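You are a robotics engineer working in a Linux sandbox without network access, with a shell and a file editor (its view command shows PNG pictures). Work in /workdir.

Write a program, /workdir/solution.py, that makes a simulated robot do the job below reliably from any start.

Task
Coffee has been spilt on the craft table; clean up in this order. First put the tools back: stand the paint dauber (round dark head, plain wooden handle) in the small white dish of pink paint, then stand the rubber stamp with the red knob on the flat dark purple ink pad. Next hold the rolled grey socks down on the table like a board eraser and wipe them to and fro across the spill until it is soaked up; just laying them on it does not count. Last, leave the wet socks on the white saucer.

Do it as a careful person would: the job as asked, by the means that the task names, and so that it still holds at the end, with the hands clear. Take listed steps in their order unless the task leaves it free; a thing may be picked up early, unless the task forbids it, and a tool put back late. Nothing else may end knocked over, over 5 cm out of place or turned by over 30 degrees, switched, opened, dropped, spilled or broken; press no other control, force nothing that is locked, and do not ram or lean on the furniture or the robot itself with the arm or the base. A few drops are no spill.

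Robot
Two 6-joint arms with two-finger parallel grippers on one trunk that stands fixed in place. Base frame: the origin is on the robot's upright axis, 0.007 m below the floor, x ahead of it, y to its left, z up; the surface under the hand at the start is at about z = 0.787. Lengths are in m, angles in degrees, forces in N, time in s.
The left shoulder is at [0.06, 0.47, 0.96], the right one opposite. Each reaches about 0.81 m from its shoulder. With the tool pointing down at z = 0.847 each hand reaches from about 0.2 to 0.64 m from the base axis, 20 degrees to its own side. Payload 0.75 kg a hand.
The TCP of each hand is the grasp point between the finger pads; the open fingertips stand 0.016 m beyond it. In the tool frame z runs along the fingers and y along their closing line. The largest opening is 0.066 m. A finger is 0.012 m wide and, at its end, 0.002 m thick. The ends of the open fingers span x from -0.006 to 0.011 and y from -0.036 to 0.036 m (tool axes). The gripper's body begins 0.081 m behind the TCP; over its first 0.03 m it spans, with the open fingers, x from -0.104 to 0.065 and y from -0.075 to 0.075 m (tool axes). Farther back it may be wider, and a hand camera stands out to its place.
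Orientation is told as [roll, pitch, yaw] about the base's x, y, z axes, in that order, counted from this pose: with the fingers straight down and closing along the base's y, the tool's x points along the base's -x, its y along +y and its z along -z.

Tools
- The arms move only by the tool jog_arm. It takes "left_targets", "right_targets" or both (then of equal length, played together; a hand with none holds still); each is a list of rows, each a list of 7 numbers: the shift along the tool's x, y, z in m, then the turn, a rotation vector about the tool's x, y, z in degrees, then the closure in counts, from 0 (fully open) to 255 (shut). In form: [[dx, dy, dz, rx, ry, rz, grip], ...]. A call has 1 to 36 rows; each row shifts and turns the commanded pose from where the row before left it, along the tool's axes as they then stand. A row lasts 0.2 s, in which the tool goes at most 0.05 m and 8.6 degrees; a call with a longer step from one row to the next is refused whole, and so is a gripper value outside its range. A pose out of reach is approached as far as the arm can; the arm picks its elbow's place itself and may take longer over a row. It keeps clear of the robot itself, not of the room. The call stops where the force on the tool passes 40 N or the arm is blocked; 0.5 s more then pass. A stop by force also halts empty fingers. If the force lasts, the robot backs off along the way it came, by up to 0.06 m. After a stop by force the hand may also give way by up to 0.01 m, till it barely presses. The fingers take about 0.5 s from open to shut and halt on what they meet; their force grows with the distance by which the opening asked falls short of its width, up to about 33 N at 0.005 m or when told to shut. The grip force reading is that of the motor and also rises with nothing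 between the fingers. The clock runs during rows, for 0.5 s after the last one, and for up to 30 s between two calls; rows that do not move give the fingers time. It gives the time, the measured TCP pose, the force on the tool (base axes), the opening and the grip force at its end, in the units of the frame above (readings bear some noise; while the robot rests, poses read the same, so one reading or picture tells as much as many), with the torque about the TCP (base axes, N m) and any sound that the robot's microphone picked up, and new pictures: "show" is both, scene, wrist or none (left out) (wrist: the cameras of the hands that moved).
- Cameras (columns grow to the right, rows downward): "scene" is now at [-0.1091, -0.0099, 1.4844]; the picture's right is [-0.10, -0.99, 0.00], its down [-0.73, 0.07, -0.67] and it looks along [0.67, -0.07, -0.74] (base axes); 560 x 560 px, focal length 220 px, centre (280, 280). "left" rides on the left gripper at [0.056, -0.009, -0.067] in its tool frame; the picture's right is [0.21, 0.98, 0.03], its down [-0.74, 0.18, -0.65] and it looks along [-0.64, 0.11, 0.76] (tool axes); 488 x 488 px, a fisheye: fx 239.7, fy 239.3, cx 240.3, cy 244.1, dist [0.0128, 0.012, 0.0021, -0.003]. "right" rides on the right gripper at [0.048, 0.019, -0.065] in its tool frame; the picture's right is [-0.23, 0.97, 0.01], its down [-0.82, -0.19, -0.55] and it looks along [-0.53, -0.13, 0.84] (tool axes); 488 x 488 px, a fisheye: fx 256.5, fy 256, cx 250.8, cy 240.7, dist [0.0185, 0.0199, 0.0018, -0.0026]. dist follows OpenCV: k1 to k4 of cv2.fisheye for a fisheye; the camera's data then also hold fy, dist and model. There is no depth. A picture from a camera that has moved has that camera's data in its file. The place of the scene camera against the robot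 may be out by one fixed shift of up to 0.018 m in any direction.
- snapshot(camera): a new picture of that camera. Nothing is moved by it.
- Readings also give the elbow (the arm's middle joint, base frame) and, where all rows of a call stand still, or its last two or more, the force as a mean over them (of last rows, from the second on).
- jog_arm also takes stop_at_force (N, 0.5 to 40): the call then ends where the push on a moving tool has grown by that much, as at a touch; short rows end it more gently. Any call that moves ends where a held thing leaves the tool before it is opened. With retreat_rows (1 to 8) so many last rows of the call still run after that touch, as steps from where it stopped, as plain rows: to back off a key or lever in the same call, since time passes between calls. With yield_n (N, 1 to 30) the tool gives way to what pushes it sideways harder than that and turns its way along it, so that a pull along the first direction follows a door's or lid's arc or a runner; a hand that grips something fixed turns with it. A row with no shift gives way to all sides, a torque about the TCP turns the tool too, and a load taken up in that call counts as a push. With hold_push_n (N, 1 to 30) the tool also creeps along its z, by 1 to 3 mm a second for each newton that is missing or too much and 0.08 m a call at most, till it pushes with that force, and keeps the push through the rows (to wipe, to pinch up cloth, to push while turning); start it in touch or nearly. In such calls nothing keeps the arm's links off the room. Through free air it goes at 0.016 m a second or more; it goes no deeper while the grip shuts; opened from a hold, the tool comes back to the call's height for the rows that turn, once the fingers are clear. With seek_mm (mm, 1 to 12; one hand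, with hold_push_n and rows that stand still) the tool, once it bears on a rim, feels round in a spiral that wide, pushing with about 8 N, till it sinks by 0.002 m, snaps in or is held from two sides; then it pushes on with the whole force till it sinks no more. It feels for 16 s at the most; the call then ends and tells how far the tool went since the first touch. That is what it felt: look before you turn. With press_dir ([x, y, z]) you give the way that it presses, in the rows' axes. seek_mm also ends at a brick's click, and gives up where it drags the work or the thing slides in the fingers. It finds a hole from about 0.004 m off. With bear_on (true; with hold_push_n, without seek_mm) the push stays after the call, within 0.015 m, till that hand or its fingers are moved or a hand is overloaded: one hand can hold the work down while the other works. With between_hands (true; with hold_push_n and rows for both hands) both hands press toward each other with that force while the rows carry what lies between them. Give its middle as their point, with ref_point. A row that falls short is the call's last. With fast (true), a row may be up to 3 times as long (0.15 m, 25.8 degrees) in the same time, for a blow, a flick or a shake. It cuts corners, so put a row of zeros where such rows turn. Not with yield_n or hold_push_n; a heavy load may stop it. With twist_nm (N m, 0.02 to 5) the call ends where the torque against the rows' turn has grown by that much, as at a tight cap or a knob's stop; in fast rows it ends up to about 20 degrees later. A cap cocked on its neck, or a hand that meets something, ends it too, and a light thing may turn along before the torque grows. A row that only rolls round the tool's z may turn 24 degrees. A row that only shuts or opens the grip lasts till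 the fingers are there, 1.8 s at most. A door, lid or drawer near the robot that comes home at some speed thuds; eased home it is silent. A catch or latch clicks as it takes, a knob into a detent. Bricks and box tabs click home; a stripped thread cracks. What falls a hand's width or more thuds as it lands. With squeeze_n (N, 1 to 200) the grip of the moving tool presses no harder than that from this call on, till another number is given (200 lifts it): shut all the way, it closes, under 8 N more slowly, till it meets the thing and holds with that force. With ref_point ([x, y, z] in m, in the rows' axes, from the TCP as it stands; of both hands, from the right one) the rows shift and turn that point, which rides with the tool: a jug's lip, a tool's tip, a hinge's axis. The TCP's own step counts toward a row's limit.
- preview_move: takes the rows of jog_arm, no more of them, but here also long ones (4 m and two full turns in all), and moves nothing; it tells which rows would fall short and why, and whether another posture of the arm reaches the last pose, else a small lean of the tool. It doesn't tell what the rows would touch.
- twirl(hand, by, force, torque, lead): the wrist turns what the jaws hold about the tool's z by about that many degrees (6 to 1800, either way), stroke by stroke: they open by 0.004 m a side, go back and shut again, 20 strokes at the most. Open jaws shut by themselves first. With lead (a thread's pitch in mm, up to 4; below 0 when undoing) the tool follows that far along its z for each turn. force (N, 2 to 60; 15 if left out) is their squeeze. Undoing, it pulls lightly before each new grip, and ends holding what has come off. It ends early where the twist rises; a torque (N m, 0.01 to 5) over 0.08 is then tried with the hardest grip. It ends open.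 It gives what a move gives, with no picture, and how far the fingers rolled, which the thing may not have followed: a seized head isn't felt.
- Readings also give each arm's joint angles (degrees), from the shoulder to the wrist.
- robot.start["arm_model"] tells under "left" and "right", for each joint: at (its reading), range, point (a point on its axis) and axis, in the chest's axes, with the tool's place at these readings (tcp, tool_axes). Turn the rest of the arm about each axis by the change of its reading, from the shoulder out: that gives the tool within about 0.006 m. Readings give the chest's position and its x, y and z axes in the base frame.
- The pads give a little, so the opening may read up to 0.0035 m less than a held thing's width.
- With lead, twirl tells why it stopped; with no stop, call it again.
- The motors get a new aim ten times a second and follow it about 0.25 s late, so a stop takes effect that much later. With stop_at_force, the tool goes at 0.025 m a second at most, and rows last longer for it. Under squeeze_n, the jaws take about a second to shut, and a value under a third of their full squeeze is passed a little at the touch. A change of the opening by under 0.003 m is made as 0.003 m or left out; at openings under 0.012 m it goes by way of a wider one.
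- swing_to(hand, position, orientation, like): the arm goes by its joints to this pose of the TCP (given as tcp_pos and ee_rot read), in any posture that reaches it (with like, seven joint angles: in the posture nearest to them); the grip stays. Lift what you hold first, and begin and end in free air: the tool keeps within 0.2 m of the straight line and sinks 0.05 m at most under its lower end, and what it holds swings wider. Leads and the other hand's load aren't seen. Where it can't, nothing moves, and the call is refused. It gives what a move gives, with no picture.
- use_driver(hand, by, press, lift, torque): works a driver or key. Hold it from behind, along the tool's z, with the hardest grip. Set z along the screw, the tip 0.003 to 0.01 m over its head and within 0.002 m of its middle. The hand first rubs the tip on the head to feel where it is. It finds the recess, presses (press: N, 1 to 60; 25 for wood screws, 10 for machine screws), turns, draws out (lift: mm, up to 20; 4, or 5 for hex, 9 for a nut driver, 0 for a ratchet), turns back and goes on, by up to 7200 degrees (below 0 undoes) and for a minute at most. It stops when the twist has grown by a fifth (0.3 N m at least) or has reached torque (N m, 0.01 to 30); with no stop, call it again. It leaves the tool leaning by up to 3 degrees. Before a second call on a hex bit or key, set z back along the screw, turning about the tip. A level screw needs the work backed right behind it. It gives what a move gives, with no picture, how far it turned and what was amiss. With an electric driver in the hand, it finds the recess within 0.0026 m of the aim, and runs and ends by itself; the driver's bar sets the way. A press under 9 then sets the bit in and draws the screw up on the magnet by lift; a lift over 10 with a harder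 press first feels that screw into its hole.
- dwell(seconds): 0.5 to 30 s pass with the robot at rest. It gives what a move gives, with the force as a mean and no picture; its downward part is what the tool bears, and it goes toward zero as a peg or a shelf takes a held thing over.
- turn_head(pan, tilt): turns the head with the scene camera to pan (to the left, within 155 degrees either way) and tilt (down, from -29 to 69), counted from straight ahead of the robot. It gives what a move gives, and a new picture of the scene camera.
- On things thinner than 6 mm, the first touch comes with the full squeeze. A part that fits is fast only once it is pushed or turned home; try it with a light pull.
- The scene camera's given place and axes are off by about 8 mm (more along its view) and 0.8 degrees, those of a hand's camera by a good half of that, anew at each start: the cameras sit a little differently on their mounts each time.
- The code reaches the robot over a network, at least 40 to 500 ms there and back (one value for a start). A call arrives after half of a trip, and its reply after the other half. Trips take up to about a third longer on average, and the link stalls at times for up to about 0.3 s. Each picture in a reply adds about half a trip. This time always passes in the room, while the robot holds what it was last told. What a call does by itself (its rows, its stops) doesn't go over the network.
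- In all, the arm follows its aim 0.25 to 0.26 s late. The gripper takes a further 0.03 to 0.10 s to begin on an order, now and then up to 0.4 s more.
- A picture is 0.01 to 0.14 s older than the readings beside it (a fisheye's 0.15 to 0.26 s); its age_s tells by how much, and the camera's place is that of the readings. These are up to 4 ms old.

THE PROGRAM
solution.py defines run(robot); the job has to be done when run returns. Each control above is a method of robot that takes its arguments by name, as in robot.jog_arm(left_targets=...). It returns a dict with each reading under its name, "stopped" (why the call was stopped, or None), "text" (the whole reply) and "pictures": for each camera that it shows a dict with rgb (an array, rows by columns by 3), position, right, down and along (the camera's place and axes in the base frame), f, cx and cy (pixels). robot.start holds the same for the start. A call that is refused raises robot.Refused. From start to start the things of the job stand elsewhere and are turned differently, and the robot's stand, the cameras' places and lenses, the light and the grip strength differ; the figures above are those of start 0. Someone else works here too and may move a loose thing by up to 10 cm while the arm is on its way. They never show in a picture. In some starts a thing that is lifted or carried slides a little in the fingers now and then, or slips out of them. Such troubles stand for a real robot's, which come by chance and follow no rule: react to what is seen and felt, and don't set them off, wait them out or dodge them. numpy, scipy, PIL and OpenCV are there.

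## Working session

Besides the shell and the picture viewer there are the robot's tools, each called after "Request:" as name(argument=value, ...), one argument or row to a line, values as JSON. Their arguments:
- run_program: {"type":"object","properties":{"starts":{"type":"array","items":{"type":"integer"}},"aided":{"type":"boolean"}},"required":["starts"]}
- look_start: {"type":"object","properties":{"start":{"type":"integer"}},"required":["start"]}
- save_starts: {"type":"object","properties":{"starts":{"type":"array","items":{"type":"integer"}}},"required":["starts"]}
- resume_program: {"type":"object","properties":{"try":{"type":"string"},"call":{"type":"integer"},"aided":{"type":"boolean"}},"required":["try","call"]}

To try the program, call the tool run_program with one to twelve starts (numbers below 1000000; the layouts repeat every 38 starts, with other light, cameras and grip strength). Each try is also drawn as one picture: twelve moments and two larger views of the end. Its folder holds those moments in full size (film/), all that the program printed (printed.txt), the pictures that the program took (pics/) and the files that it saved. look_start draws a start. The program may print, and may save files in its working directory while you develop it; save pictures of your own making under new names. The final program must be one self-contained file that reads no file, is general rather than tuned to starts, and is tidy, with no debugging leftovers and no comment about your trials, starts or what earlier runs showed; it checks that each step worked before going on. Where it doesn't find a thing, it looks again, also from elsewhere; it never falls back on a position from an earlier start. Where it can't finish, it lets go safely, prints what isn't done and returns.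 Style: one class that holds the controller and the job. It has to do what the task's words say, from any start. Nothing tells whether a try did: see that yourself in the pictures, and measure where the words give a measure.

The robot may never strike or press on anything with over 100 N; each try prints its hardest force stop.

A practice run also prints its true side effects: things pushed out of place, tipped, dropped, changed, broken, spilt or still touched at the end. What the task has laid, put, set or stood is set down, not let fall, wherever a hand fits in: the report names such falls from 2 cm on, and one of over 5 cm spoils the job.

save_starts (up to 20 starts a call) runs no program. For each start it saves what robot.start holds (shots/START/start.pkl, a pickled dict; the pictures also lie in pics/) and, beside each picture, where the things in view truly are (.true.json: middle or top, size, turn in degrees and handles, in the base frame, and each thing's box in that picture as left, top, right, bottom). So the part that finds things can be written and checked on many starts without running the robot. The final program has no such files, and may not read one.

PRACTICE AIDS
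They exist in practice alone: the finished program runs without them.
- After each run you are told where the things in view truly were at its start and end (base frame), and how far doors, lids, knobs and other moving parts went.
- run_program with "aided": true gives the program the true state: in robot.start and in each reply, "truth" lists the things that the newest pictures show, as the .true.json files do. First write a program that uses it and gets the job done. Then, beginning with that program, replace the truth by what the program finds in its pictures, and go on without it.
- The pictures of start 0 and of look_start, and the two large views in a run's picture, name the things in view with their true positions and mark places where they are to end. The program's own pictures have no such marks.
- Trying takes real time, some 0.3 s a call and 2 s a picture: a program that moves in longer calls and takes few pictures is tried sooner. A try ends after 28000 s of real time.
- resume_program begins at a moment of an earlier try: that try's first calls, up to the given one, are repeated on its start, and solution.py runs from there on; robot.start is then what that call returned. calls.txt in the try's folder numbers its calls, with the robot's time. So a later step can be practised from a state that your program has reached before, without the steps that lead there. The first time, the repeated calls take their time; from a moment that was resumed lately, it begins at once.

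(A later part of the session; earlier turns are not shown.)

```bash
cd /workdir && ls && wc -l src/* && cat src/d_job.py
```

```text
base.py
build.sh
colstat.py
debug_tail.py
dev.py
dump.py
ed.py
exp1.py
exp2.py
exp3.py
fing.py
meas.py
mont.py
motion.py
pics
runs
shots
solution.py
src
src_v1
start0
summ.py
t1.py
t10.py
t11.py
t12.py
t13.py
t2.py
t3.py
t4.py
t5.py
t6.py
t7.py
t8.py
t9.py
tr.py
v
  120 src/a_shapes.py
  375 src/b_vision.py
  179 src/c_arms.py
  656 src/d_job.py
 1330 total


# ---------------------------------------------------------------- the controller and the job

RELAY_COST = 2.5
ATTEMPTS = 10
WIPE_MARGINS = (0.012, 0.007, 0.002, -0.003, -0.008)
OPEN, SHUT = 0, 255
ROWS_A_CALL = 36


class TableCleaner:
    """Drives the robot through the job. A step that fails raises RuntimeError and is tried anew after a fresh look."""

    def __init__(self, robot):
        self.robot = robot
        self.reading = robot.start
        self.arms = {hand: SimpleNamespace(grip=OPEN, bias=-SAG, mount=np.zeros(3)) for hand in SIDES}
        for hand in SIDES:
            self.take_up_pose(hand)
        self.gains = {}
        self.things = {}
        self.lost = set(SHAPES)
        self.misses = {name: [] for name in SHAPES}
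        self.shifts = {}
        self.held = None
        self.at_home = set()
        self.wet, self.spill, self.clutter, self.free = np.zeros((4, *CELLS.shape[:2]), bool)
        self.wiping_begun = False
        self.wiping_rounds = dict.fromkeys(SIDES, 0)

    # ------------------------------------------------------------ moving

    def tcp(self, hand):
        return np.array(self.reading[f"{hand}_tcp_pos"]), turn("xyz", self.reading[f"{hand}_ee_rot"]) @ DOWN

    def pose(self, hand):
        return np.r_[self.tcp(hand)[0], self.arms[hand].goal[3:]]

    def opening(self, hand):
        return self.reading[f"{hand}_opening"]

    def holds(self, hand):
        return self.held is not None and self.held.hand == hand

    def take_up_pose(self, hand):
        """Go on from where the arm is read to be, which is its command at the start and after a stop."""
        arm = self.arms[hand]
        tcp, tool = self.tcp(hand)
        heading = wrap(bearing(tool[:, 1]) - 90 - bearing(tcp - SHOULDERS[hand])) + bearing(tcp - SHOULDERS[hand])
        fingers = tool[:, 2] @ turn("z", heading)
        arm.goal = np.r_[tcp, heading, np.degrees(np.arctan2(fingers[0], -fingers[2]))]
        arm.aim, arm.play = (tcp, tool), np.zeros(3)

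    def rows_to(self, hand, pose):
        arm = self.arms[hand]
        (old_tcp, tool), arm.aim = arm.aim, with_lead(hand, pose, arm.bias + FRICTION * arm.play)
        shift, rotation = arm.aim[0] - old_tcp, spin_of(tool.T @ arm.aim[1])
        count = int(max(length(shift) / 0.049, np.degrees(length(rotation)) / 8.5)) + 1
        return [[*(shift / count @ tool @ spin(rotation * row / count)).tolist(), *np.degrees(rotation / count).tolist(), arm.grip]
                for row in range(count)]

    def jog(self, hand, rows, show="none"):
        for first in range(0, len(rows), ROWS_A_CALL):
            self.reading = self.robot.jog_arm(**{f"{hand}_targets": rows[first:first + ROWS_A_CALL]},
                                              show=show if first + ROWS_A_CALL >= len(rows) else "none")
            stopped = self.reading["stopped"]
            if stopped:
                self.take_up_pose(hand)
            if self.holds(hand) and self.opening(hand) < SHAPES[self.held.name].grip_width[0]:
                self.let_go()
                raise RuntimeError("it slipped out of the fingers")
            if stopped:
                raise RuntimeError(stopped)
        return self.reading.get("pictures")

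    def rest(self, hand, rows, show="none"):
        return self.jog(hand, [[0, 0, 0, 0, 0, 0, self.arms[hand].grip]] * rows, show)

    def follow(self, hand, start, poses, show="none"):
        """Play one pose a row, with each joint's command led by its friction in the way that it turns."""
        arm = self.arms[hand]
        rows = []
        for pose, turned in zip(poses, np.diff(arm_angles(hand, np.array([start, *poses])), axis=0)):
            arm.play = np.clip(arm.play + np.clip(turned / 0.1, -1, 1), -1, 1)
            rows += self.rows_to(hand, pose)
        arm.goal = np.array(poses[-1])
        return self.jog(hand, rows + [[0, 0, 0, 0, 0, 0, arm.grip]] * (0 if show == "none" else 2), show)

    def travel(self, hand, poses, show):
        """Follow poses through free air, and learn from where the arm comes to rest."""
        pictures = self.follow(hand, self.pose(hand), poses, show)
        missing = arm_angles(hand, poses[-1]) - arm_angles(hand, self.pose(hand))
        self.arms[hand].bias = np.clip(self.arms[hand].bias + 0.7 * missing, -SAG - 1.2, -SAG + 1.2)
        return pictures

    def move(self, hand, *goals, stride=0.02, show="none"):
        stops = [self.pose(hand), *goals]
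        return self.travel(hand, np.vstack([eased(hand, a, b, stride) for a, b in zip(stops, stops[1:])]), show)

    @staticmethod
    def check_reach(hand, pose):
        if length(wrist_of(hand, pose)) > LONGEST_STRETCH - 0.002:
            raise RuntimeError("the place is further off than planned")

    def lower_to_touch(self, hand, pose):
        """Come down on `pose` in small steps until the held thing bears: the arm stops short or is pushed up."""
        self.check_reach(hand, pose)
        arm, gap = self.arms[hand], SHAPES[self.held.name].carry_gap - 0.008
        self.move(hand, pose + gap * RISE, stride=0.01)
        for rise in np.arange(gap - 0.004, -0.035, -0.004):
            before = self.pose(hand)[2]
            self.follow(hand, arm.goal, [pose + (rise + 0.002) * RISE, pose + rise * RISE])
            height = self.pose(hand)[2]
            if before - height < 0.002 and (height - arm.goal[2] > 0.0045 or self.reading[f"{hand}_ft_force"][2] > 12):
                return
        raise RuntimeError("nothing bore it where it was to be set down")

    def set_grip(self, hand, grip):
        self.arms[hand].grip = grip
        self.rest(hand, 3)

    def let_go(self):
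        """Open the holding hand; the thing is next looked for where the hand had it."""
        hand, thing = self.held.hand, self.held_thing()
        self.enter(hand, thing)
        self.held = None
        self.set_grip(hand, OPEN)

    def park(self, hand):
        """Take an empty hand up and out of the scene camera's way."""
        arm = self.arms[hand]
        goal = np.array([0.33, SHOULDERS[hand][1], 1.05, 0, 0])
        if arm.grip != OPEN:
            self.set_grip(hand, OPEN)
        if length(arm.goal - goal) > 0.01:
            pose = self.pose(hand)
            self.move(hand, drawn_back(pose, max(ROUGH_TABLE_Z + 0.15 - pose[2], 0)), goal, stride=0.03)

    def carry(self, goal, show="none"):
        """Take the held thing to a pose low over the table, round tall things where that saves lifting it over them."""
        hand, name = self.held.hand, self.held.name
        start, shift = self.pose(hand), self.shift(hand, goal)
        tops = ROUGH_TABLE_Z + shift[2] + SHAPES[name].carry_gap + ndimage.maximum_filter(self.heights(name), 9)
        load = np.vstack(body_of(self.held))
        routes = []
        for bulge in (0, -0.04, -0.08, -0.12):
            way = np.vstack([start, eased(hand, start, goal, 0.016, bulge)])
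            points = np.concatenate([hand_points(way, self.opening(hand)).reshape(len(way), -1, 3),
                                     way[:, None, :3] + load @ tool_axes(way).swapaxes(1, 2)], 1)
            needed = way[:, 2] + (lookup(tops, points - shift) - points[..., 2]).max(1)
            needed[[0, -1]] = np.maximum(needed, way[:, 2])[[0, -1]]
            rows_apart = np.abs(np.subtract.outer(range(len(way)), range(len(way))))
            way[:, 2] = (needed - CLIMB * np.maximum(rows_apart - 1, 0)).max(1)
            routes.append((way[:, 2].mean() + 0.03 * edge_risk(way).mean() - 0.05 * bulge, way))
        way = min(routes, key=lambda route: route[0])[1]
        if way[0, 2] > start[2] + 0.004:
            self.move(hand, way[0], stride=0.012)
        descent = eased(hand, way[-1], goal, 0.012) if way[-1, 2] > goal[2] + 0.001 else way[:0]
        return self.travel(hand, np.vstack([way[1:], descent]), show)

    # ------------------------------------------------------------ looking

    def shift(self, hand, place):
        """What to add to a place on the scene camera's map to get the place at which a hand finds it."""
        if not self.shifts:
            return np.zeros(3)
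        weights = [(1 if by == hand else 0.1) / (0.05 + length(at[:2] - place[:2])) ** 2 for (by, _), (at, _) in self.shifts.items()]
        return np.average([shift for _, shift in self.shifts.values()], axis=0, weights=weights)

    def held_thing(self):
        tcp, tool = self.tcp(self.held.hand)
        return thing_at(self.held.name, tcp + tool @ self.held.foot, tool @ self.held.axes)

    def hold(self, hand, thing):
        """Note how a thing sits in the hand, and with which tilt and on which point (its sole) it is to be set down."""
        tcp, tool = self.tcp(hand)
        tilt, lean = upright_tilt(thing, tool)
        sole, corners = thing.foot, np.vstack(body_of(thing))
        if lean > SELF_RIGHTING + 4:
            tilt, sole = self.pose(hand)[4], at_height(corners.mean(0), corners[:, 2].min())
        self.held = thing_at(thing.name, (thing.foot - tcp) @ tool, tool.T @ thing.axes)
        vars(self.held).update(hand=hand, tilt=tilt, sole=(sole - tcp) @ tool, stands=sole is thing.foot)

    def enter(self, hand, thing):
        """Put a thing on the map, as a hand has found it."""
        foot = thing.foot - self.shift(hand, thing.foot)
        upright = thing_at(thing.name, at_height(foot, ROUGH_TABLE_Z), turn("z", bearing(thing.axes[:, 0])))
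        self.things[thing.name] = thing_at(thing.name, foot, thing.axes) if has_fallen(thing) else upright
        self.lost.discard(thing.name)

    def view(self, camera, pictures=None):
        """A camera's picture, ready for finding things, with the robot itself blanked out."""
        picture = (pictures or self.robot.snapshot(camera=camera)["pictures"])[camera]
        if camera not in self.gains:
            self.gains[camera] = white_balance(np.asarray(picture["rgb"], np.uint8))
        if camera == "scene":
            view = make_view(picture, self.gains[camera], 0)
            parts = [part for hand in SIDES for part in arm_parts(hand, self.reading[f"{hand}_elbow"], *self.tcp(hand))]
            view.hidden |= silhouette(view, parts + (body_of(self.held_thing()) if self.held else []), 7)
        else:
            tcp, tool = self.tcp(camera)
            view = make_view(picture, self.gains[camera], tool @ self.arms[camera].mount)
            finger = np.vstack([FINGER, FINGER_ROOT]) + (0, self.opening(camera) / 2, 0)
            view.hidden |= silhouette(view, [tcp + finger * (1, side, 1) @ tool.T for side in (1, -1)], 2)
        view.hidden |= meet_level(view, view.rays, STAND_TOP)[..., 0] < STAND_EDGE
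        return view

    def calibrate(self, hand):
        """Find the hand camera's true place and its colour cast, with the open fingers seen against the room."""
        pictures = self.robot.start["pictures"]
        picture = pictures[hand] if hand in pictures else self.robot.snapshot(camera=hand)["pictures"][hand]
        self.gains[hand] = white_balance(np.asarray(picture["rgb"], np.uint8))
        mount, contrast = mount_error(picture, *self.tcp(hand))
        if contrast > 0.3:
            self.arms[hand].mount = mount

    def level_of(self, name):
        return ROUGH_TABLE_Z + (SHAPES[SHAPES[name].home].seat if name in self.at_home else 0)

    def update_things(self, view):
        """Enter what the scene camera shows in the map; tell for each thing if it is there, moved, gone or hidden."""
        states = {}
        for name in SHAPES:
            if not self.held or name != self.held.name:
                states[name] = self.update_thing(view, name)
                if states[name] == "moved":
                    self.lost.discard(name)
                if states[name] != "gone":
                    view.hidden |= silhouette(view, body_of(self.things[name]), 1)
        return states

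    def update_thing(self, view, name):
        old, level = self.things.get(name), self.level_of(name)
        allowed = sum(around(miss, 0.03) for miss in self.misses[name]) < 2
        if old:
            old = thing_at(name, at_height(old.foot, level), old.axes)
            hidden = view.hidden[silhouette(view, [point_of(old, part) for part in SHAPES[name].coloured])]
            if hidden.sum() >= 0.4 * hidden.size or has_fallen(old):
                return "hidden"
            allowed = allowed & around(old.foot, 0.17)
        thing = find(view, name, level, allowed, old)
        if thing and old and length(thing.foot - old.foot) < 0.02:
            self.things[name] = thing
            return "there"
        if thing and thing.in_view > 0.6 and thing.match > GOOD_MATCH:
            self.things[name] = thing
            return "moved"
        return "gone"

    def update_table(self, view):
        """Map where the table is wet, free or cluttered; what is hidden stays as it was last seen."""
        seen = from_above(view, np.ones(view.hidden.shape), ROUGH_TABLE_Z) > 0.99
        coffee, bare = (from_above(view, mask, ROUGH_TABLE_Z) > 0.5 for mask in (view.masks["coffee"], view.bare))
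        if not self.wiping_begun:
            self.spill = ndimage.binary_fill_holes(largest_patch(ndimage.binary_opening(coffee | self.wet & ~seen, iterations=2)))
        self.wet = np.where(seen, coffee, self.wet) & (distance_from(self.spill) < 0.025)
        self.clutter = ndimage.binary_opening(np.where(seen, ~bare, self.clutter), iterations=2) & ~self.spill
        self.free = ndimage.binary_closing(np.where(seen, bare, self.free))

    def draw_aside(self, hand):
        """Hold a thing out of the scene camera's way, over a free part of the table on its hand's side."""
        middle = CELLS[self.spill].mean(0)[1] if self.spill.any() else 0
        self.carry(self.resting_pose((0.4, middle + 0.29 * SIDES[hand])) + SHAPES[self.held.name].carry_gap * RISE)

    def survey(self):
        """Clear the view and map the table; things that are not found are searched for from elsewhere."""
        for hand in sorted(SIDES, key=self.holds):
            self.draw_aside(hand) if self.holds(hand) else self.park(hand)
        for pan in (None, None, 0, -25, 15):
            view = self.view("scene", None if pan is None else self.robot.turn_head(pan=pan, tilt=50)["pictures"])
            self.lost |= {name for name, state in self.update_things(view).items() if state == "gone"}
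            self.update_table(view)
            if len(self.things) == len(SHAPES) and self.spill.any():
                break
        for name in sorted(self.lost):
            self.search_with_hands(name)
        self.at_home = {name for name in self.at_home if self.is_over_home(name)}
< truncated lines 323-429 >
... * UP, tilts, room)
        if name == "socks" and self.may_wipe(other_hand(hand)):
            costs = costs + 20 * (self.wet_beyond(hand, tilts).any(1) | (not self.may_wipe(hand) and not self.is_soaked_up()))
        return costs[0], poses[0]

    def free_spots(self, name, wanted):
        """Spots among the wanted cells on which a thing can wait, and a penalty for each: crowded, wet or near the edge."""
        space = distance_from(~self.free | (self.heights(name) > 0)) - (0.03 if name in TOOLS else 0.04)
        penalties = 8 * ramp(space, 0.04, 0.005) ** 2 + NEVER * (space < 0.005) + edge_risk(CELLS)
        if name in TOOLS:
            penalties += 5 * ramp(distance_from(self.wet), 0.05, 0.02) + 2 * edge_risk(CELLS)
        wanted = wanted & (np.indices(wanted.shape) % 4 == 0).all(0)
        return at_height(CELLS[wanted], ROUGH_TABLE_Z), penalties[wanted]

    def resting_pose(self, near):
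        """The pose that sets the held thing on a free spot close to `near`."""
        hand, name = self.held.hand, self.held.name
        spots, penalties = self.free_spots(name, around(np.array(near), 0.25))
        shift = self.shift(hand, np.array(near))
        poses = self.easiest_poses(spots + shift)
        return poses[np.argmin(penalties + grip_costs(hand, poses, self.room(name), shift) + 25 * length(spots[:, :2] - near))]

    def relay_grips(self, hand, name, tilts, room):
        """For each tilt, the best free spot at which the other hand can take the thing over: cost and pose."""
        spots, penalties = self.free_spots(name, (np.abs(CELLS[..., 1]) < 0.22) & (CELLS[..., 0] < 0.6))
        usable = penalties < penalties.min() + 12
        spots, along = spots[usable], None if SHAPES[name].is_round else 90
        taker, few_tilts = other_hand(hand), np.arange(5, SHAPES[name].most_tilt + 1, 10)
        home = SHAPES[name].home
        onward = self.grips(taker, name, spots, few_tilts, room, along)[0]
        onward = onward + self.grips(taker, name, self.place_of(home).foot + SHAPES[home].seat * UP, few_tilts, room)[0]
        costs, poses = self.grips(hand, name, spots, tilts, room, along)
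        costs = costs + (RELAY_COST + penalties[usable] + onward.min(1))[:, None]
        if name == "socks" and self.may_wipe(hand):
            costs = costs + 5 * (self.wet_beyond(hand, tilts) & self.wet_beyond(taker, 20)).any(1)
        return costs.min(0), poses[costs.argmin(0), np.arange(len(tilts))]

    def errand_options(self, hand, thing):
        """Grips on a standing thing, each with what the whole errand then costs."""
        form = SHAPES[thing.name]
        room, tilts = self.room(thing.name, form.home), np.arange(0, form.most_tilt + 1, 5)
        costs, poses = self.grips(hand, thing.name, thing.foot, tilts, room, None if form.is_round else bearing(thing.axes[:, 0]))
        fair = costs[0] < min(costs.min() + 8, NEVER)
        if fair.any():
            onward = [plan(hand, thing.name, tilts[fair], room)[0] for plan in (self.home_grips, self.relay_grips)]
            yield from zip(costs[0, fair] + np.min(onward, 0), poses[0, fair])

    def righting_options(self, hand, thing):
        """Grips on a fallen tool, with their costs; those with which it can only be laid elsewhere cost more."""
        shift, outward = self.shift(hand, thing.foot), bearing(thing.foot - SHOULDERS[hand])
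        thing, room = thing_at(thing.name, thing.foot + shift, thing.axes), self.room(thing.name)
        for heading in outward + wrap(bearing(thing.axes[:, 2]) + np.array([0, 180]) - outward):
            for tilt in range(-35, 41, 5):
                pose = grip_on(thing, heading, tilt)
                lean = upright_tilt(thing, tool_axes(pose))[1]
                yield grip_costs(hand, pose, room, shift) + (0.15 * lean if lean <= SELF_RIGHTING else 10), pose

    def plan_pick(self, name):
        """The hand and the pose with which the thing is best taken."""
        thing = self.place_of(name)
        options = self.righting_options if has_fallen(thing) else self.errand_options
        cost, pose, hand = min(((*option, hand) for hand in SIDES for option in options(hand, thing)),
                               key=lambda option: option[0], default=(NEVER, None, None))
        if cost >= NEVER:
            raise LookupError("no way was found to reach it or its place")
        return hand, pose

    def plan_strokes(self, margin):
        """Lines of poses that wipe what this hand can reach, keeping the socks `margin` away from other things."""
        hand = self.held.hand
        shift = self.shift(hand, CELLS[self.spill].mean(0))

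        def poses_at(places):
            return self.easiest_poses(at_height(places, ROUGH_TABLE_Z) + shift)

        near = distance_from(self.wet) < 0.09
        poses = poses_at(CELLS[near])
        standing = self.heights("socks") > 0
        gaps = distance_from(standing) - distance_from(~standing)
        socks = poses[:, None, :3] + body_of(self.held)[0] @ tool_axes(poses).swapaxes(1, 2)
        hand_room = lookup(self.room("socks"), hand_points(poses, self.opening(hand)) - shift + 0.003 * UP).min((1, 2))
        allowed = near.copy()
        allowed[near] = (strain(hand, poses) < NEVER) & (lookup(gaps, socks - shift).min(1) > margin) & (hand_room > 0.01)
        if not allowed.any():
            return []
        distance, nearest = ndimage.distance_transform_edt(~allowed, CELL, return_indices=True)
        wet = self.wet & (distance < 0.045)
        groups, count = ndimage.label(distance_from(wet) < 0.025)
        strokes = []
        for group in range(1, count + 1):
            line = wiping_lanes(CELLS[wet & (groups == group)], (SHOULDERS[hand] - shift)[:2])
            cells = tuple(np.clip(np.round((line - ZONE_LOW) / CELL).astype(int), 0, np.array(wet.shape) - 1).T)
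            line = np.where(allowed[cells][:, None], line, CELLS[nearest[0][cells], nearest[1][cells]])
            pieces = np.split(line, 1 + np.flatnonzero(length(np.diff(line, axis=0)) > 0.045))
            strokes += [poses_at(piece) for piece in pieces if length(np.ptp(piece, axis=0)) > 0.015]
        return strokes

    def holding_poses(self, places, headings):
        """The poses in which the held thing rests on the given places."""
        poses = np.stack(np.broadcast_arrays(*np.moveaxis(places, -1, 0), headings, self.held.tilt), -1)
        poses[..., :3] -= tool_axes(poses) @ self.held.sole
        return poses

    def easiest_poses(self, places):
        """Holding poses that head straight out from the shoulder, or as little aside as the wrist needs."""
        hand, places = self.held.hand, places[:, None]
        twists = np.arange(0 if self.held.stands else 70, 136, 5)
        poses = self.holding_poses(places, bearing(places - SHOULDERS[hand]) + SIDES[hand] * twists)
        return poses[np.arange(len(poses)), np.argmin(strain(hand, poses) + twists / 80, 1)]

    # ------------------------------------------------------------ the steps

    def approach(self, hand, name, pose):
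        pictures = self.move(hand, pose + 0.04 * RISE, pose, stride=0.03, show="both")
        return self.sight(hand, self.view(hand, pictures), name, self.check_unmoved(pictures))

    def pick(self, name):
        """Steer the fingers round a thing by the hand's camera and take it."""
        form = SHAPES[name]
        if not self.shifts:
            hand = nearer_hand(self.place_of(name).foot)
            self.approach(hand, name, lookout(hand, self.place_of(name).foot))
        hand, pose = self.plan_pick(name)
        thing = self.approach(hand, name, drawn_back(pose, 0.08))

        def goal_at(rise):
            goal = grip_on(thing, *pose[3:])
            goal[2] = max(goal[2], ROUGH_TABLE_Z + self.shift(hand, goal)[2] + 0.003)
            return drawn_back(goal, rise)

        self.check_reach(hand, goal_at(0))
        for rise, tolerance in ((0.04, 0.005), (0, 0.004 if name in TOOLS else 0.012)):
            for _ in range(4):
                thing = self.sight_again(self.view(hand, self.move(hand, goal_at(rise), stride=0.012, show="wrist")), thing)
                if length((goal_at(rise) - self.pose(hand))[:3] * (1, 1, 0.7)) < tolerance:
                    break
        off_middle = self.tcp(hand)[0] - goal_at(0)[:3]
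        self.set_grip(hand, SHUT)
        if not form.grip_width[0] < self.opening(hand) < form.grip_width[1]:
            raise RuntimeError("the fingers did not close on it")
        closing_line = self.tcp(hand)[1][:, 1]
        self.hold(hand, thing_at(name, thing.foot + closing_line * (off_middle @ closing_line), thing.axes))

    def set_down(self, pose):
        """Lower the held thing until it bears, open the hand and draw it back; the pictures from there."""
        hand = self.held.hand
        self.lower_to_touch(hand, pose)
        self.follow(hand, self.pose(hand), [self.pose(hand)])
        self.let_go()
        return self.move(hand, drawn_back(self.pose(hand), 0.07), stride=0.012, show="wrist")

    def put_at(self, place, heading):
        hand, name = self.held.hand, self.held.name
        pictures = self.carry(self.holding_poses(place, heading) + SHAPES[name].carry_gap * RISE, show="both")
        self.check_unmoved(pictures)
        if name in TOOLS and self.held.stands:
            self.check_hold(self.view(hand, pictures))
        self.set_down(self.holding_poses(place, heading))

    def put_by(self):
        """Set the held thing on a free spot in easy reach, upright if the grip allows it."""
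        shoulder = SHOULDERS[self.held.hand][:2]
        pose = self.resting_pose(shoulder + 0.48 * unit(self.pose(self.held.hand)[:2] - shoulder))
        self.put_at(pose[:3] + tool_axes(pose) @ self.held.sole, pose[3])

    def deliver(self):
        """Set the held thing down in its place, or else where it can be taken anew by a hand that gets it there."""
        hand, name = self.held.hand, self.held.name
        form, room = SHAPES[name], self.room(name, SHAPES[name].home)
        (home_cost, home_pose), (relay_cost, relay_pose) = (plan(hand, name, np.array([self.held.tilt]), room)
                                                            for plan in (self.home_grips, self.relay_grips))
        if has_fallen(self.held_thing()) or min(home_cost[0], relay_cost[0]) >= NEVER:
            return self.put_by()
        goes_home = home_cost[0] <= relay_cost[0]
        pose = home_pose[0] if goes_home else relay_pose[0]
        foot, heading = pose[:3] + tool_axes(pose) @ PINCH - form.grip_height * UP, pose[3]
        if goes_home and name in TOOLS:
            self.stand_at_home(foot, heading)
        else:
            self.put_at(foot, heading)
        if goes_home:
            self.at_home.add(name)

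    def stand_at_home(self, foot, heading):
        """Stand the held tool on the middle of its seat, as the hand's camera shows both, and see that it stays so."""
        hand, name = self.held.hand, self.held.name
        home = SHAPES[name].home
        pictures = self.carry(drawn_back(self.holding_poses(foot, heading), 0.02) + 0.022 * RISE, show="both")
        unmoved, view = self.check_unmoved(pictures), self.view(hand, pictures)
        self.check_hold(view)
        hide_behind(view, self.held_thing(), home, 5)
        seat = self.sight(hand, view, home, unmoved)
        foot = point_of(seat, SHAPES[home].seat * UP)
        pose = self.holding_poses(foot, heading)
        self.check_reach(hand, pose)
        self.move(hand, pose + 0.032 * RISE, stride=0.012)
        view = self.view(hand, self.set_down(pose))
        tool = self.sight_again(view, thing_at(name, foot, np.eye(3)))
        hide_behind(view, tool, home, 3)
        if lean_of(tool) > 18 or length((tool.foot - self.sight_again(view, seat).foot)[:2]) > SHAPES[home].leeway:
            raise RuntimeError(f"it does not stand well on the {home}")

    def is_soaked_up(self):
        return self.wiping_begun and self.wet.sum() <= 0.015 * self.spill.sum()

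    def may_wipe(self, hand):
        return self.wet.sum() > 1 and self.wiping_rounds[hand] < len(WIPE_MARGINS)

    def wipe(self):
        """Rub the held socks over the wet places, look, and go over what is left."""
        hand = self.held.hand
        while self.may_wipe(hand):
            strokes = self.plan_strokes(WIPE_MARGINS[self.wiping_rounds[hand]])
            for stroke in strokes:
                self.check_unmoved(self.carry(stroke[0] + SHAPES["socks"].carry_gap * RISE, show="scene"))
                self.wiping_begun = True
                self.lower_to_touch(hand, stroke[0])
                lowest = self.pose(hand)[2] - 0.006
                for piece in np.array_split(stroke, len(stroke) // 24 + 1):
                    piece[:, :2] -= WIPE_SPLAY * unit(piece[:, :2] - SHOULDERS[hand][:2])
                    piece[:, 2] = max(self.pose(hand)[2], lowest) - WIPE_PRESS
                    self.follow(hand, self.arms[hand].goal, piece)
            self.wiping_rounds[hand] += 1
            if strokes:
                self.survey()

    def work(self):
        """Do the first thing that is not yet done, over and over, each time from a fresh look at the table."""
        name, attempts = ERRANDS[0], dict.fromkeys(ERRANDS, 0)
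        while attempts[name] < ATTEMPTS:
            try:
                self.survey()
                if len(self.at_home) == len(ERRANDS):
                    return
                if not self.held:
                    name = next(name for name in ERRANDS if name not in self.at_home)
                    self.pick(name)
                if name == "socks":
                    self.wipe()
                self.deliver()
            except (RuntimeError, self.robot.Refused) as setback:
                print(f"{name}: {setback}")
            except LookupError as dead_end:
                print(f"{name}: {dead_end}")
                attempts[name] += ATTEMPTS // 3
            attempts[name] += 1

    def clear_hands(self):
        """Set down whatever is still held, on a free spot or else straight below, and take both hands away."""
        def set_down_here():
            self.set_down(self.pose(self.held.hand) - SHAPES[self.held.name].carry_gap * RISE)

        for release in (self.put_by, set_down_here, set_down_here, self.let_go):
            with suppress(RuntimeError, self.robot.Refused):
                if self.held:
                    release()
        for hand in SIDES:
            with suppress(RuntimeError, self.robot.Refused):
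                self.park(hand)

    def run(self):
        for hand in SIDES:
            self.calibrate(hand)
        self.work()
        self.clear_hands()
        undone = [f"the {name} not on the {SHAPES[name].home}" for name in ERRANDS if name not in self.at_home]
        undone += [] if self.is_soaked_up() else ["the coffee not soaked up"]
        print("Not done: " + "; ".join(undone) if undone else "Done.")


def run(robot):
    TableCleaner(robot).run()
```

```bash
cd /workdir && sed -n 268,380p src/d_job.py
```

```text
        for hand in sorted(SIDES, key=self.holds):
            self.draw_aside(hand) if self.holds(hand) else self.park(hand)
        for pan in (None, None, 0, -25, 15):
            view = self.view("scene", None if pan is None else self.robot.turn_head(pan=pan, tilt=50)["pictures"])
            self.lost |= {name for name, state in self.update_things(view).items() if state == "gone"}
            self.update_table(view)
            if len(self.things) == len(SHAPES) and self.spill.any():
                break
        for name in sorted(self.lost):
            self.search_with_hands(name)
        self.at_home = {name for name in self.at_home if self.is_over_home(name)}

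    def is_over_home(self, name):
        home = SHAPES[name].home
        if self.lost & {name, home} or has_fallen(self.things[name]):
            return False
        return length((self.things[name].foot - self.things[home].foot)[:2]) < SHAPES[home].leeway + 0.01

    def search_with_hands(self, name):
        """Look down on the table from place after place, beginning where the thing was last seen."""
        last = self.things[name].foot[:2] if name in self.things else np.array([0.42, -0.1])
        places = [np.array([x, y]) for x in (0.33, 0.52) for y in np.arange(-0.6, 0.5, 0.15)]
        for place in [last, *sorted(places, key=lambda place: length(place - last))[:6 if name in self.things else None]]:
            hand = other_hand(self.held.hand) if self.held else nearer_hand(place)
            if not self.held:
                self.park(other_hand(hand))
            elif hand != nearer_hand(place):
                continue
            view = self.view(hand, self.move(hand, lookout(hand, place), stride=0.03, show="wrist"))
            thing = find_any_way_up(view, name, ROUGH_TABLE_Z + self.shift(hand, place)[2], around(place, 0.2))
            if thing and thing.match > GOOD_MATCH and thing.in_view > 0.7:
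                self.enter(hand, thing)
                break
        for hand in SIDES:
            if not self.holds(hand):
                self.park(hand)

    def place_of(self, name):
        if name in self.lost:
            raise LookupError(f"the {name} was not found")
        return self.things[name]

    def check_unmoved(self, pictures):
        """Make sure that the plan still fits the table; the names of the things that are seen in their places."""
        states = self.update_things(self.view("scene", pictures))
        for name, state in states.items():
            if state == "moved":
                raise RuntimeError(f"the {name} has moved")
        return {name for name, state in states.items() if state == "there"}

    def sight(self, hand, view, name, unmoved):
        """Find a mapped thing with a hand's camera, and note how far off the map is there."""
        mapped = self.place_of(name)
        shift = self.shift(hand, mapped.foot)
        expected = thing_at(name, mapped.foot + shift, mapped.axes)
        thing = find_any_way_up(view, name, ROUGH_TABLE_Z + shift[2], around(expected.foot, 0.1), expected)
        doubted_before = any(length(miss - mapped.foot) < 0.01 for miss in self.misses[name])
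        if thing is None or thing.match < GOOD_MATCH:
            self.misses[name].append(mapped.foot)
            self.lost.add(name)
            raise RuntimeError(f"the hand's camera does not show the {name} where it was expected")
        if has_fallen(thing) or has_fallen(mapped):
            self.enter(hand, thing)
            if thing.axes[:, 2] @ mapped.axes[:, 2] < 0.95 or length(thing.foot - expected.foot) > 0.03:
                raise RuntimeError(f"the {name} lies differently than was thought")
        elif length(thing.foot - expected.foot) < 0.025 * bool(self.shifts) or name in unmoved or doubted_before:
            self.shifts[hand, name] = mapped.foot, thing.foot - mapped.foot
        else:
            self.misses[name].append(mapped.foot)
            raise RuntimeError(f"the {name} may have moved")
        return thing

    def sight_again(self, view, thing):
        again = refit(view, thing)
        if again.match < GOOD_MATCH or length(again.foot - thing.foot) > 0.035:
            raise RuntimeError(f"the {thing.name} is no longer where it was")
        return again

    def check_hold(self, view):
        """See if the held tool has slid in the fingers; like colours behind it can blur its outline, so doubt a small gain."""
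        before = fit(view, self.held_thing(), stages=())
        now = fit(view, before)
        if now.match > min(CLEAN_MATCH, max(before.match + 0.12, GOOD_MATCH)):
            self.hold(self.held.hand, now)

    # ------------------------------------------------------------ planning

    def heights(self, *without):
        """How high things stand on each cell of the map."""
        heights = 0.035 * self.clutter
        heights[CELLS[..., 0] + self.shift(None, np.array([STAND_EDGE, 0]))[0] < STAND_EDGE] = STAND_TOP - ROUGH_TABLE_Z
        for name, thing in self.things.items():
            for part in body_of(thing) if name not in without else []:
                heights = np.maximum(heights, footprint(part) * (part[:, 2].max() - ROUGH_TABLE_Z))
        return heights

    def room(self, *without):
        """The distance from each point over the table to the nearest thing."""
        return ndimage.distance_transform_edt(self.heights(*without)[..., None] <= np.arange(0, 0.15, CELL)) * CELL

    def grips(self, hand, name, feet, tilts, room, along=None):
        """For each foot and tilt, the cost of the best heading and its pose; `along` fixes the heading's line."""
        feet = np.atleast_2d(feet)
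        shift = self.shift(hand, feet.mean(0))
        outward = bearing(feet - SHOULDERS[hand])[:, None, None]
        twists = np.arange(-75, 76, 15) if along is None else wrap(along + np.array([0, 180]) - outward)
        poses = grip_poses(name, feet[:, None, None] + shift, outward + twists, np.array(tilts)[:, None])
        costs = grip_costs(hand, poses, room, shift)
        return costs.min(-1), np.take_along_axis(poses, costs.argmin(-1)[..., None, None], -2)[..., 0, :]

    def wet_beyond(self, hand, tilts):
        """For each tilt, the wet cells that the socks cannot reach in that hand."""
        reach = PLANNED_STRETCH + 0.015 + HAND * np.sin(np.radians(tilts))
```

```bash
cd /workdir && cat src/a_shapes.py src/c_arms.py
```

```text
"""Clean the craft table: put the dauber and the stamp back, wipe up the coffee, leave the socks on the saucer.

The scene camera maps the table. Every grasp and every set-down is then steered by the hand's own camera,
which fits the outline of a simple solid model to the thing's colour. What no single arm can carry all the
way is set down on a free spot and taken up again by the other arm.
"""
from contextlib import suppress
from types import SimpleNamespace

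import cv2
import numpy as np
from scipy import ndimage
from scipy.optimize import least_squares
from scipy.spatial.transform import Rotation

UP = np.array([0.0, 0.0, 1.0])
ROUGH_TABLE_Z = 0.78
ZONE_LOW, ZONE_HIGH = np.array([0.18, -0.85]), np.array([0.76, 0.6])
CELL = 0.005
CELLS = np.stack(np.meshgrid(*(np.arange(a, b, CELL) for a, b in zip(ZONE_LOW, ZONE_HIGH)), indexing="ij"), -1)


# ---------------------------------------------------------------- small geometry

def turn(order, angles):
    """Rotation matrices from Euler angles in degrees, for any leading shape."""
    angles = np.asarray(angles, float)
    lead = angles.shape if len(order) == 1 else angles.shape[:-1]
    return Rotation.from_euler(order, angles.reshape(-1, len(order)), degrees=True).as_matrix().reshape(*lead, 3, 3)


def spin(vector):
    return Rotation.from_rotvec(vector).as_matrix()


def spin_of(matrix):
    return Rotation.from_matrix(matrix).as_rotvec()


def length(vectors):
    return np.linalg.norm(vectors, axis=-1)


def unit(vectors):
    return vectors / np.maximum(length(vectors), 1e-9)[..., None]


def bearing(vectors):
    return np.degrees(np.arctan2(vectors[..., 1], vectors[..., 0]))


def wrap(angle, period=360):
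    return (angle + period / 2) % period - period / 2


def at_height(xy, z):
    xy = np.asarray(xy, float)[..., :2]
    return np.concatenate([xy, np.broadcast_to(z, xy.shape[:-1])[..., None]], -1)


def ramp(value, zero, one):
    return np.clip((value - zero) / (one - zero), 0, 1)


def lookup(grid, points):
    """Values of a flat or a spatial map of the table at the given points."""
    index = (points[..., :grid.ndim] - at_height(ZONE_LOW, ROUGH_TABLE_Z)[:grid.ndim]) / CELL
    return ndimage.map_coordinates(grid.astype(np.float32), np.moveaxis(index, -1, 0), order=1, mode="nearest")


# ---------------------------------------------------------------- the things, as convex parts standing on z = 0

def lathe(*profile, sides=20):
    """Corners of a solid of revolution from (radius, height) pairs in mm."""
    angles = np.arange(sides) * 2 * np.pi / sides
    return np.array([(r * np.cos(a), r * np.sin(a), z) for r, z in profile for a in angles]) / 1000


def block(half_x, half_y, bottom, top):
    return np.array([(x, y, z) for x in (-half_x, half_x) for y in (-half_y, half_y) for z in (bottom, top)]) / 1000


def pillow(half_x, half_y, half_z, power=3.3):
    ball = lathe(*((np.cos(a), np.sin(a)) for a in np.linspace(-1.35, 1.35, 8)), sides=16)
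    ball /= (np.abs(ball) ** power).sum(1, keepdims=True) ** (1 / power)
    return (ball * (half_x, half_y, half_z) + (0, 0, half_z)) / 1000


def shape(colour, coloured, others=(), masking=(), window=None, is_round=True, size_spread=0.02, lean_spread=1.5, **facts):
    """`coloured` parts show the colour, `masking` parts hide some of it, and it is seen through the `window`."""
    corners = np.vstack(coloured)
    centre = (corners.min(0) + corners.max(0)) / 2
    return SimpleNamespace(colour=colour, coloured=coloured, masking=masking, window=window, is_round=is_round,
                           body=[*coloured, *masking, *others], centre=centre, size_spread=size_spread, lean_spread=lean_spread,
                           extent=length(corners - centre).max(), **facts)


SHAPES = {
    "dauber": shape("black", [lathe((20, 21), (20, 25.5), (18, 28))],
                    masking=[lathe((8, 28), (8, 85)), lathe((18, 0), (18.5, 21))],
                    lean_spread=4, grip_height=0.06, grip_width=(0.006, 0.024), most_tilt=65, carry_gap=0.022, home="dish",
                    flanks=[((18.5, 2), (18.5, 19)), ((8, 36), (8, 57)), ((8, 61), (8, 82))],
                    rims=[(18, 0, -1), (19.5, 21, 0), (19, 27.5, 1), (7.5, 85, 1)],
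                    bands={"dark": [(19.5, 24.5, 0)], "tan": [(18, 15, 0), (7, 50, 0), (7, 64, 0), (7, 78, 0)]}),
    "stamp": shape("red", [lathe((6, 42), (13.5, 56), (11, 68.5), (1, 72)), lathe((7.2, 23), (6, 43))],
                   others=[lathe((31, 0), (31, 23))],
                   lean_spread=4, grip_height=0.052, grip_width=(0.006, 0.032), most_tilt=65, carry_gap=0.022, home="pad",
                   flanks=[((7, 29), (6, 41)), ((7, 44), (13, 55)), ((13.3, 57), (11.3, 67))], rims=[(11, 69, 1)],
                   bands={"red": [(5, 36, 0), (9, 50, 0), (11, 58, 0), (9, 65, 0)]}),
    "socks": shape("grey", [pillow(40, 27.5, 24.5)], is_round=False, size_spread=0.03,
                   lean_spread=0.3, grip_height=0.035, grip_width=(0.015, 0.062), most_tilt=35, carry_gap=0.035, home="saucer"),
    "dish": shape("pink", [lathe((36.5, 15), (30, 17))], others=[lathe((34, 0), (42, 25))], window=lathe((41, 26)),
                  seat=0.006, leeway=0.018),
    "pad": shape("purple", [block(45, 30, 14, 15)], others=[block(50, 35, 0, 14)], is_round=False,
                 seat=0.015, leeway=0.018),
    "saucer": shape("white", [lathe((73, 17), (73, 20), (40, 3), sides=32)], size_spread=0.06,
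                    seat=0.008, leeway=0.03),
}
TOOLS = ("dauber", "stamp")
ERRANDS = (*TOOLS, "socks")


# ---------------------------------------------------------------- the arms
# A pose is (x, y, z, heading, tilt): the TCP, and the way and the angle by which the fingertips lean from straight down.

SIDES = {"right": -1, "left": 1}
SHOULDERS = {hand: np.array([0.06, 0.47 * side, 0.96]) for hand, side in SIDES.items()}
UPPER_ARM, FOREARM, HAND = 0.3059, 0.3, 0.1997
PLANNED_STRETCH, LONGEST_STRETCH = 0.582, 0.596
STAND_EDGE, STAND_TOP = 0.185, 0.835
DOWN = np.diag([-1.0, 1.0, -1.0])
RISE = np.array([0.0, 0.0, 1.0, 0.0, 0.0])
PINCH, TIP_PINCH = np.array([0.0015, 0.0, -0.006]), np.array([0.002, 0.0, 0.005])
LEAST_TILT, MOST_TILT, SELF_RIGHTING = -52, 65, 12
# Waist, shoulder and elbow, in degrees: how far each trails its command when it moves, and how far it sags.
FRICTION, SAG = np.array([0.08, 1.1, 0.42]), np.array([0.0, 0.7, 0.2])
NEVER = 1000.0
CLIMB = 0.01
LANE_PITCH, WIPE_STRIDE = 0.04, 0.016
# Aiming this far under the table presses with about 8 N and pushes the hand outward by the second figure.
WIPE_PRESS, WIPE_SPLAY = 0.007, 0.005


def other_hand(hand):
    return "left" if hand == "right" else "right"


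def nearer_hand(place):
    return "left" if place[1] > 0 else "right"


def tool_axes(pose):
    return turn("yz", np.stack([-pose[..., 4], pose[..., 3]], -1)) @ DOWN


def wrist_of(hand, pose):
    return pose[..., :3] - HAND * tool_axes(pose)[..., 2] - SHOULDERS[hand]


def arm_angles(hand, pose):
    """Waist, shoulder (from upright) and elbow (from straight), in degrees."""
    wrist = wrist_of(hand, pose)
    stretch = np.clip(length(wrist), 0.1, LONGEST_STRETCH)
    elbow = np.arccos((stretch ** 2 - UPPER_ARM ** 2 - FOREARM ** 2) / (2 * UPPER_ARM * FOREARM))
    shoulder = np.arctan2(length(wrist[..., :2]), wrist[..., 2])
    shoulder = shoulder - np.arctan2(FOREARM * np.sin(elbow), UPPER_ARM + FOREARM * np.cos(elbow))
    return np.stack([bearing(wrist), np.degrees(shoulder), np.degrees(elbow)], -1)


def forearm_axes(angles):
    return turn("ZY", np.stack([angles[..., 0], angles[..., 1] + angles[..., 2]], -1))


def with_lead(hand, pose, lead):
    """The TCP and the tool's axes when waist, shoulder and elbow are turned further by `lead`."""
    angles = arm_angles(hand, pose)
    forearm = forearm_axes(angles + lead)
    tool = forearm @ forearm_axes(angles).T @ tool_axes(pose)
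    upper_arm = turn("ZY", (angles + lead)[:2])
    return SHOULDERS[hand] + UPPER_ARM * upper_arm[:, 2] + FOREARM * forearm[:, 2] + HAND * tool[:, 2], tool


def glide(hand, start, end, shares, bulge=0.0):
    """Poses at the given shares of the way from start to end, which goes round the shoulder."""
    ends = []
    for pose in (start, end):
        wrist = wrist_of(hand, pose)
        ends.append(np.array([bearing(wrist), length(wrist[:2]), *pose[2:]]))
    poses = ends[0] + shares[:, None] * (ends[1] - ends[0])
    radius = poses[:, 1] + bulge * np.sin(np.pi * shares)
    wrists = SHOULDERS[hand] + radius[:, None] * turn("z", poses[:, 0])[..., 0]
    poses[:, :2] = (wrists + HAND * tool_axes(poses)[..., 2])[:, :2]
    return poses


def eased(hand, start, end, stride, bulge=0.0):
    """One pose a row from start to end, at `stride` metres a row on average, setting off and arriving gently."""
    way = length(np.diff(glide(hand, start, end, np.linspace(0, 1, 12), bulge)[:, :3], axis=0)).sum()
    rows = int(max(way / stride, np.abs(end[3:] - start[3:]).max() / 5)) + 2
    return glide(hand, start, end, 0.5 - 0.5 * np.cos(np.linspace(0, np.pi, rows + 1)[1:]), bulge)


def grip_poses(name, feet, headings, tilts):
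    """The poses that hold a thing standing at `feet`; the three arguments broadcast."""
    poses = np.stack(np.broadcast_arrays(*np.moveaxis(feet, -1, 0), headings, tilts), -1).astype(float)
    poses[..., :3] += SHAPES[name].grip_height * UP - tool_axes(poses) @ PINCH
    return poses


def grip_on(thing, heading, tilt):
    """The pose that takes hold of a thing as it stands or lies, with the heading nearest to the given one."""
    form = SHAPES[thing.name]
    if has_fallen(thing) or not form.is_round:
        heading = heading + wrap(bearing(thing.axes[:, 2 if has_fallen(thing) else 0]) - heading, 180)
    height, pinch = (form.grip_height + 0.005, TIP_PINCH) if has_fallen(thing) else (form.grip_height, PINCH)
    pose = np.r_[point_of(thing, height * UP), heading, tilt]
    pose[:3] -= tool_axes(pose) @ pinch
    return pose


def upright_tilt(thing, tool):
    """The hand's tilt at which a thing that is gripped with these tool axes stands upright, and its lean if that is too much."""
    up = thing.axes[:, 2] @ tool
    wanted = np.degrees(np.arctan2(-up[0], -up[2]))
    tilt = np.clip(wanted, LEAST_TILT, MOST_TILT)
    return tilt, abs(wanted - tilt)


def drawn_back(poses, rise):
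    """Poses higher by `rise` and a little back along the fingers, from where the hand's camera sees the work."""
    poses = poses + rise * RISE
    poses[..., :2] -= 0.8 * rise * tool_axes(poses)[..., :2, 2]
    return poses


def lookout(hand, place):
    """A pose high over the table from which the hand's camera looks down on a place."""
    outward = place[:2] - SHOULDERS[hand][:2]
    reach = np.clip(length(outward) - 0.02, 0.25, 0.56)
    return np.r_[SHOULDERS[hand][:2] + reach * unit(outward), ROUGH_TABLE_Z + 0.16, bearing(outward), 8]


def hand_points(poses, opening):
    """Points on the two fingers, the camera and the gripper's body, eight for each."""
    finger = np.linspace([[-3, 2, 16], [8, 3, 16]], [[-24, 8, -55], [20, 32, -55]], 4).reshape(-1, 3) / 1000
    finger += (0, opening / 2, 0)
    camera = block(18, 32, -95, -55) + (0.055, 0, 0)
    body = np.array([(x, side * y, -81) for x, y in ((-104, 30), (-40, 75), (0, 75), (40, 75)) for side in (1, -1)]) / 1000
    local = np.array([finger, finger * (1, -1, 1), camera, body])
    return poses[..., None, None, :3] + np.einsum("...ij,gpj->...gpi", tool_axes(poses), local)


def arm_parts(hand, elbow, tcp, tool):
    """Convex parts that enclose an arm."""
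    joints = [SHOULDERS[hand] - 0.1 * UP, SHOULDERS[hand], np.array(elbow), tcp - HAND * tool[:, 2]]
    ball = lathe((15, -32), (35, 0), (15, 32), sides=10)
    gripper = [np.vstack([block(10, 38, 0, 16), block(32, 75, -140, -60)]), block(88, 28, -150, -65) - (0.016, 0, 0)]
    return [np.vstack([a + ball, b + ball]) for a, b in zip(joints, joints[1:])] + [tcp + part @ tool.T for part in gripper]


def strain(hand, poses):
    """How awkward poses are for an arm; NEVER where it cannot take them."""
    angles = arm_angles(hand, poses)
    stretch = length(wrist_of(hand, poses))
    fingers = np.einsum("...ji,...j->...i", forearm_axes(angles), tool_axes(poses)[..., 2])
    twist = np.abs(poses[..., 3] - angles[..., 0])
    unfit = (stretch > PLANNED_STRETCH) | (stretch < 0.17) | (fingers[..., 0] < 0.15) | (fingers[..., 2] < -0.5) | (twist > 140)
    return NEVER * unfit + ramp(stretch, 0.54, PLANNED_STRETCH) ** 2 + ramp(fingers[..., 0], 0.35, 0.15) + (twist / 150) ** 2


def grip_costs(hand, poses, room, shift):
    """What it costs to come down to poses with the hand open: the arm's strain and nearness to other things."""
    stages = np.array([poses, drawn_back(poses, 0.03)])
    clearance = lookup(room, hand_points(stages, 2 * OPEN_HALF) - shift).min((0, -1))
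    crowding = (2 * ramp(clearance, 0.03, 0) ** 2 + 10 * ramp(clearance, 0.006, 0)).sum(-1)
    tilt = poses[..., 4]
    leaning = 0.5 * ((tilt - 15) / 25) ** 2 + 3 * ramp(tilt, 40, 55)
    return strain(hand, poses) + crowding + leaning


def edge_risk(places):
    """From 0 to 1: how near places are to the table's front edge, over which a dropped thing may roll."""
    return ramp(places[..., 0], STAND_EDGE + 0.24, STAND_EDGE + 0.1)


def wiping_lanes(wet, pivot):
    """A line over wet points in steps of one row: to and fro along arcs about the pivot, from the inside out."""
    radii, angles = length(wet - pivot), bearing(wet - pivot)
    spread = max(np.ptp(radii) / 2 - 0.012, 0)
    line = []
    for radius in (radii.min() + radii.max()) / 2 + np.linspace(-spread, spread, int(np.ceil(2 * spread / LANE_PITCH)) + 1):
        covered = angles[np.abs(radii - radius) <= max(0.03, np.abs(radii - radius).min())]
        half = max(np.radians(np.ptp(covered)) * radius / 2 + 0.01, 0.04)
        steps = np.linspace(-half, half, int(2 * half / WIPE_STRIDE) + 2)
        arc = pivot + radius * turn("z", (covered.min() + covered.max()) / 2 + np.degrees(steps / radius))[:, :2, 0]
        if line:
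            line += list(np.linspace(line[-1], arc[0], int(length(arc[0] - line[-1]) / WIPE_STRIDE) + 2))
        line += [*arc, *arc[::-1]]
    return np.array(line)
```

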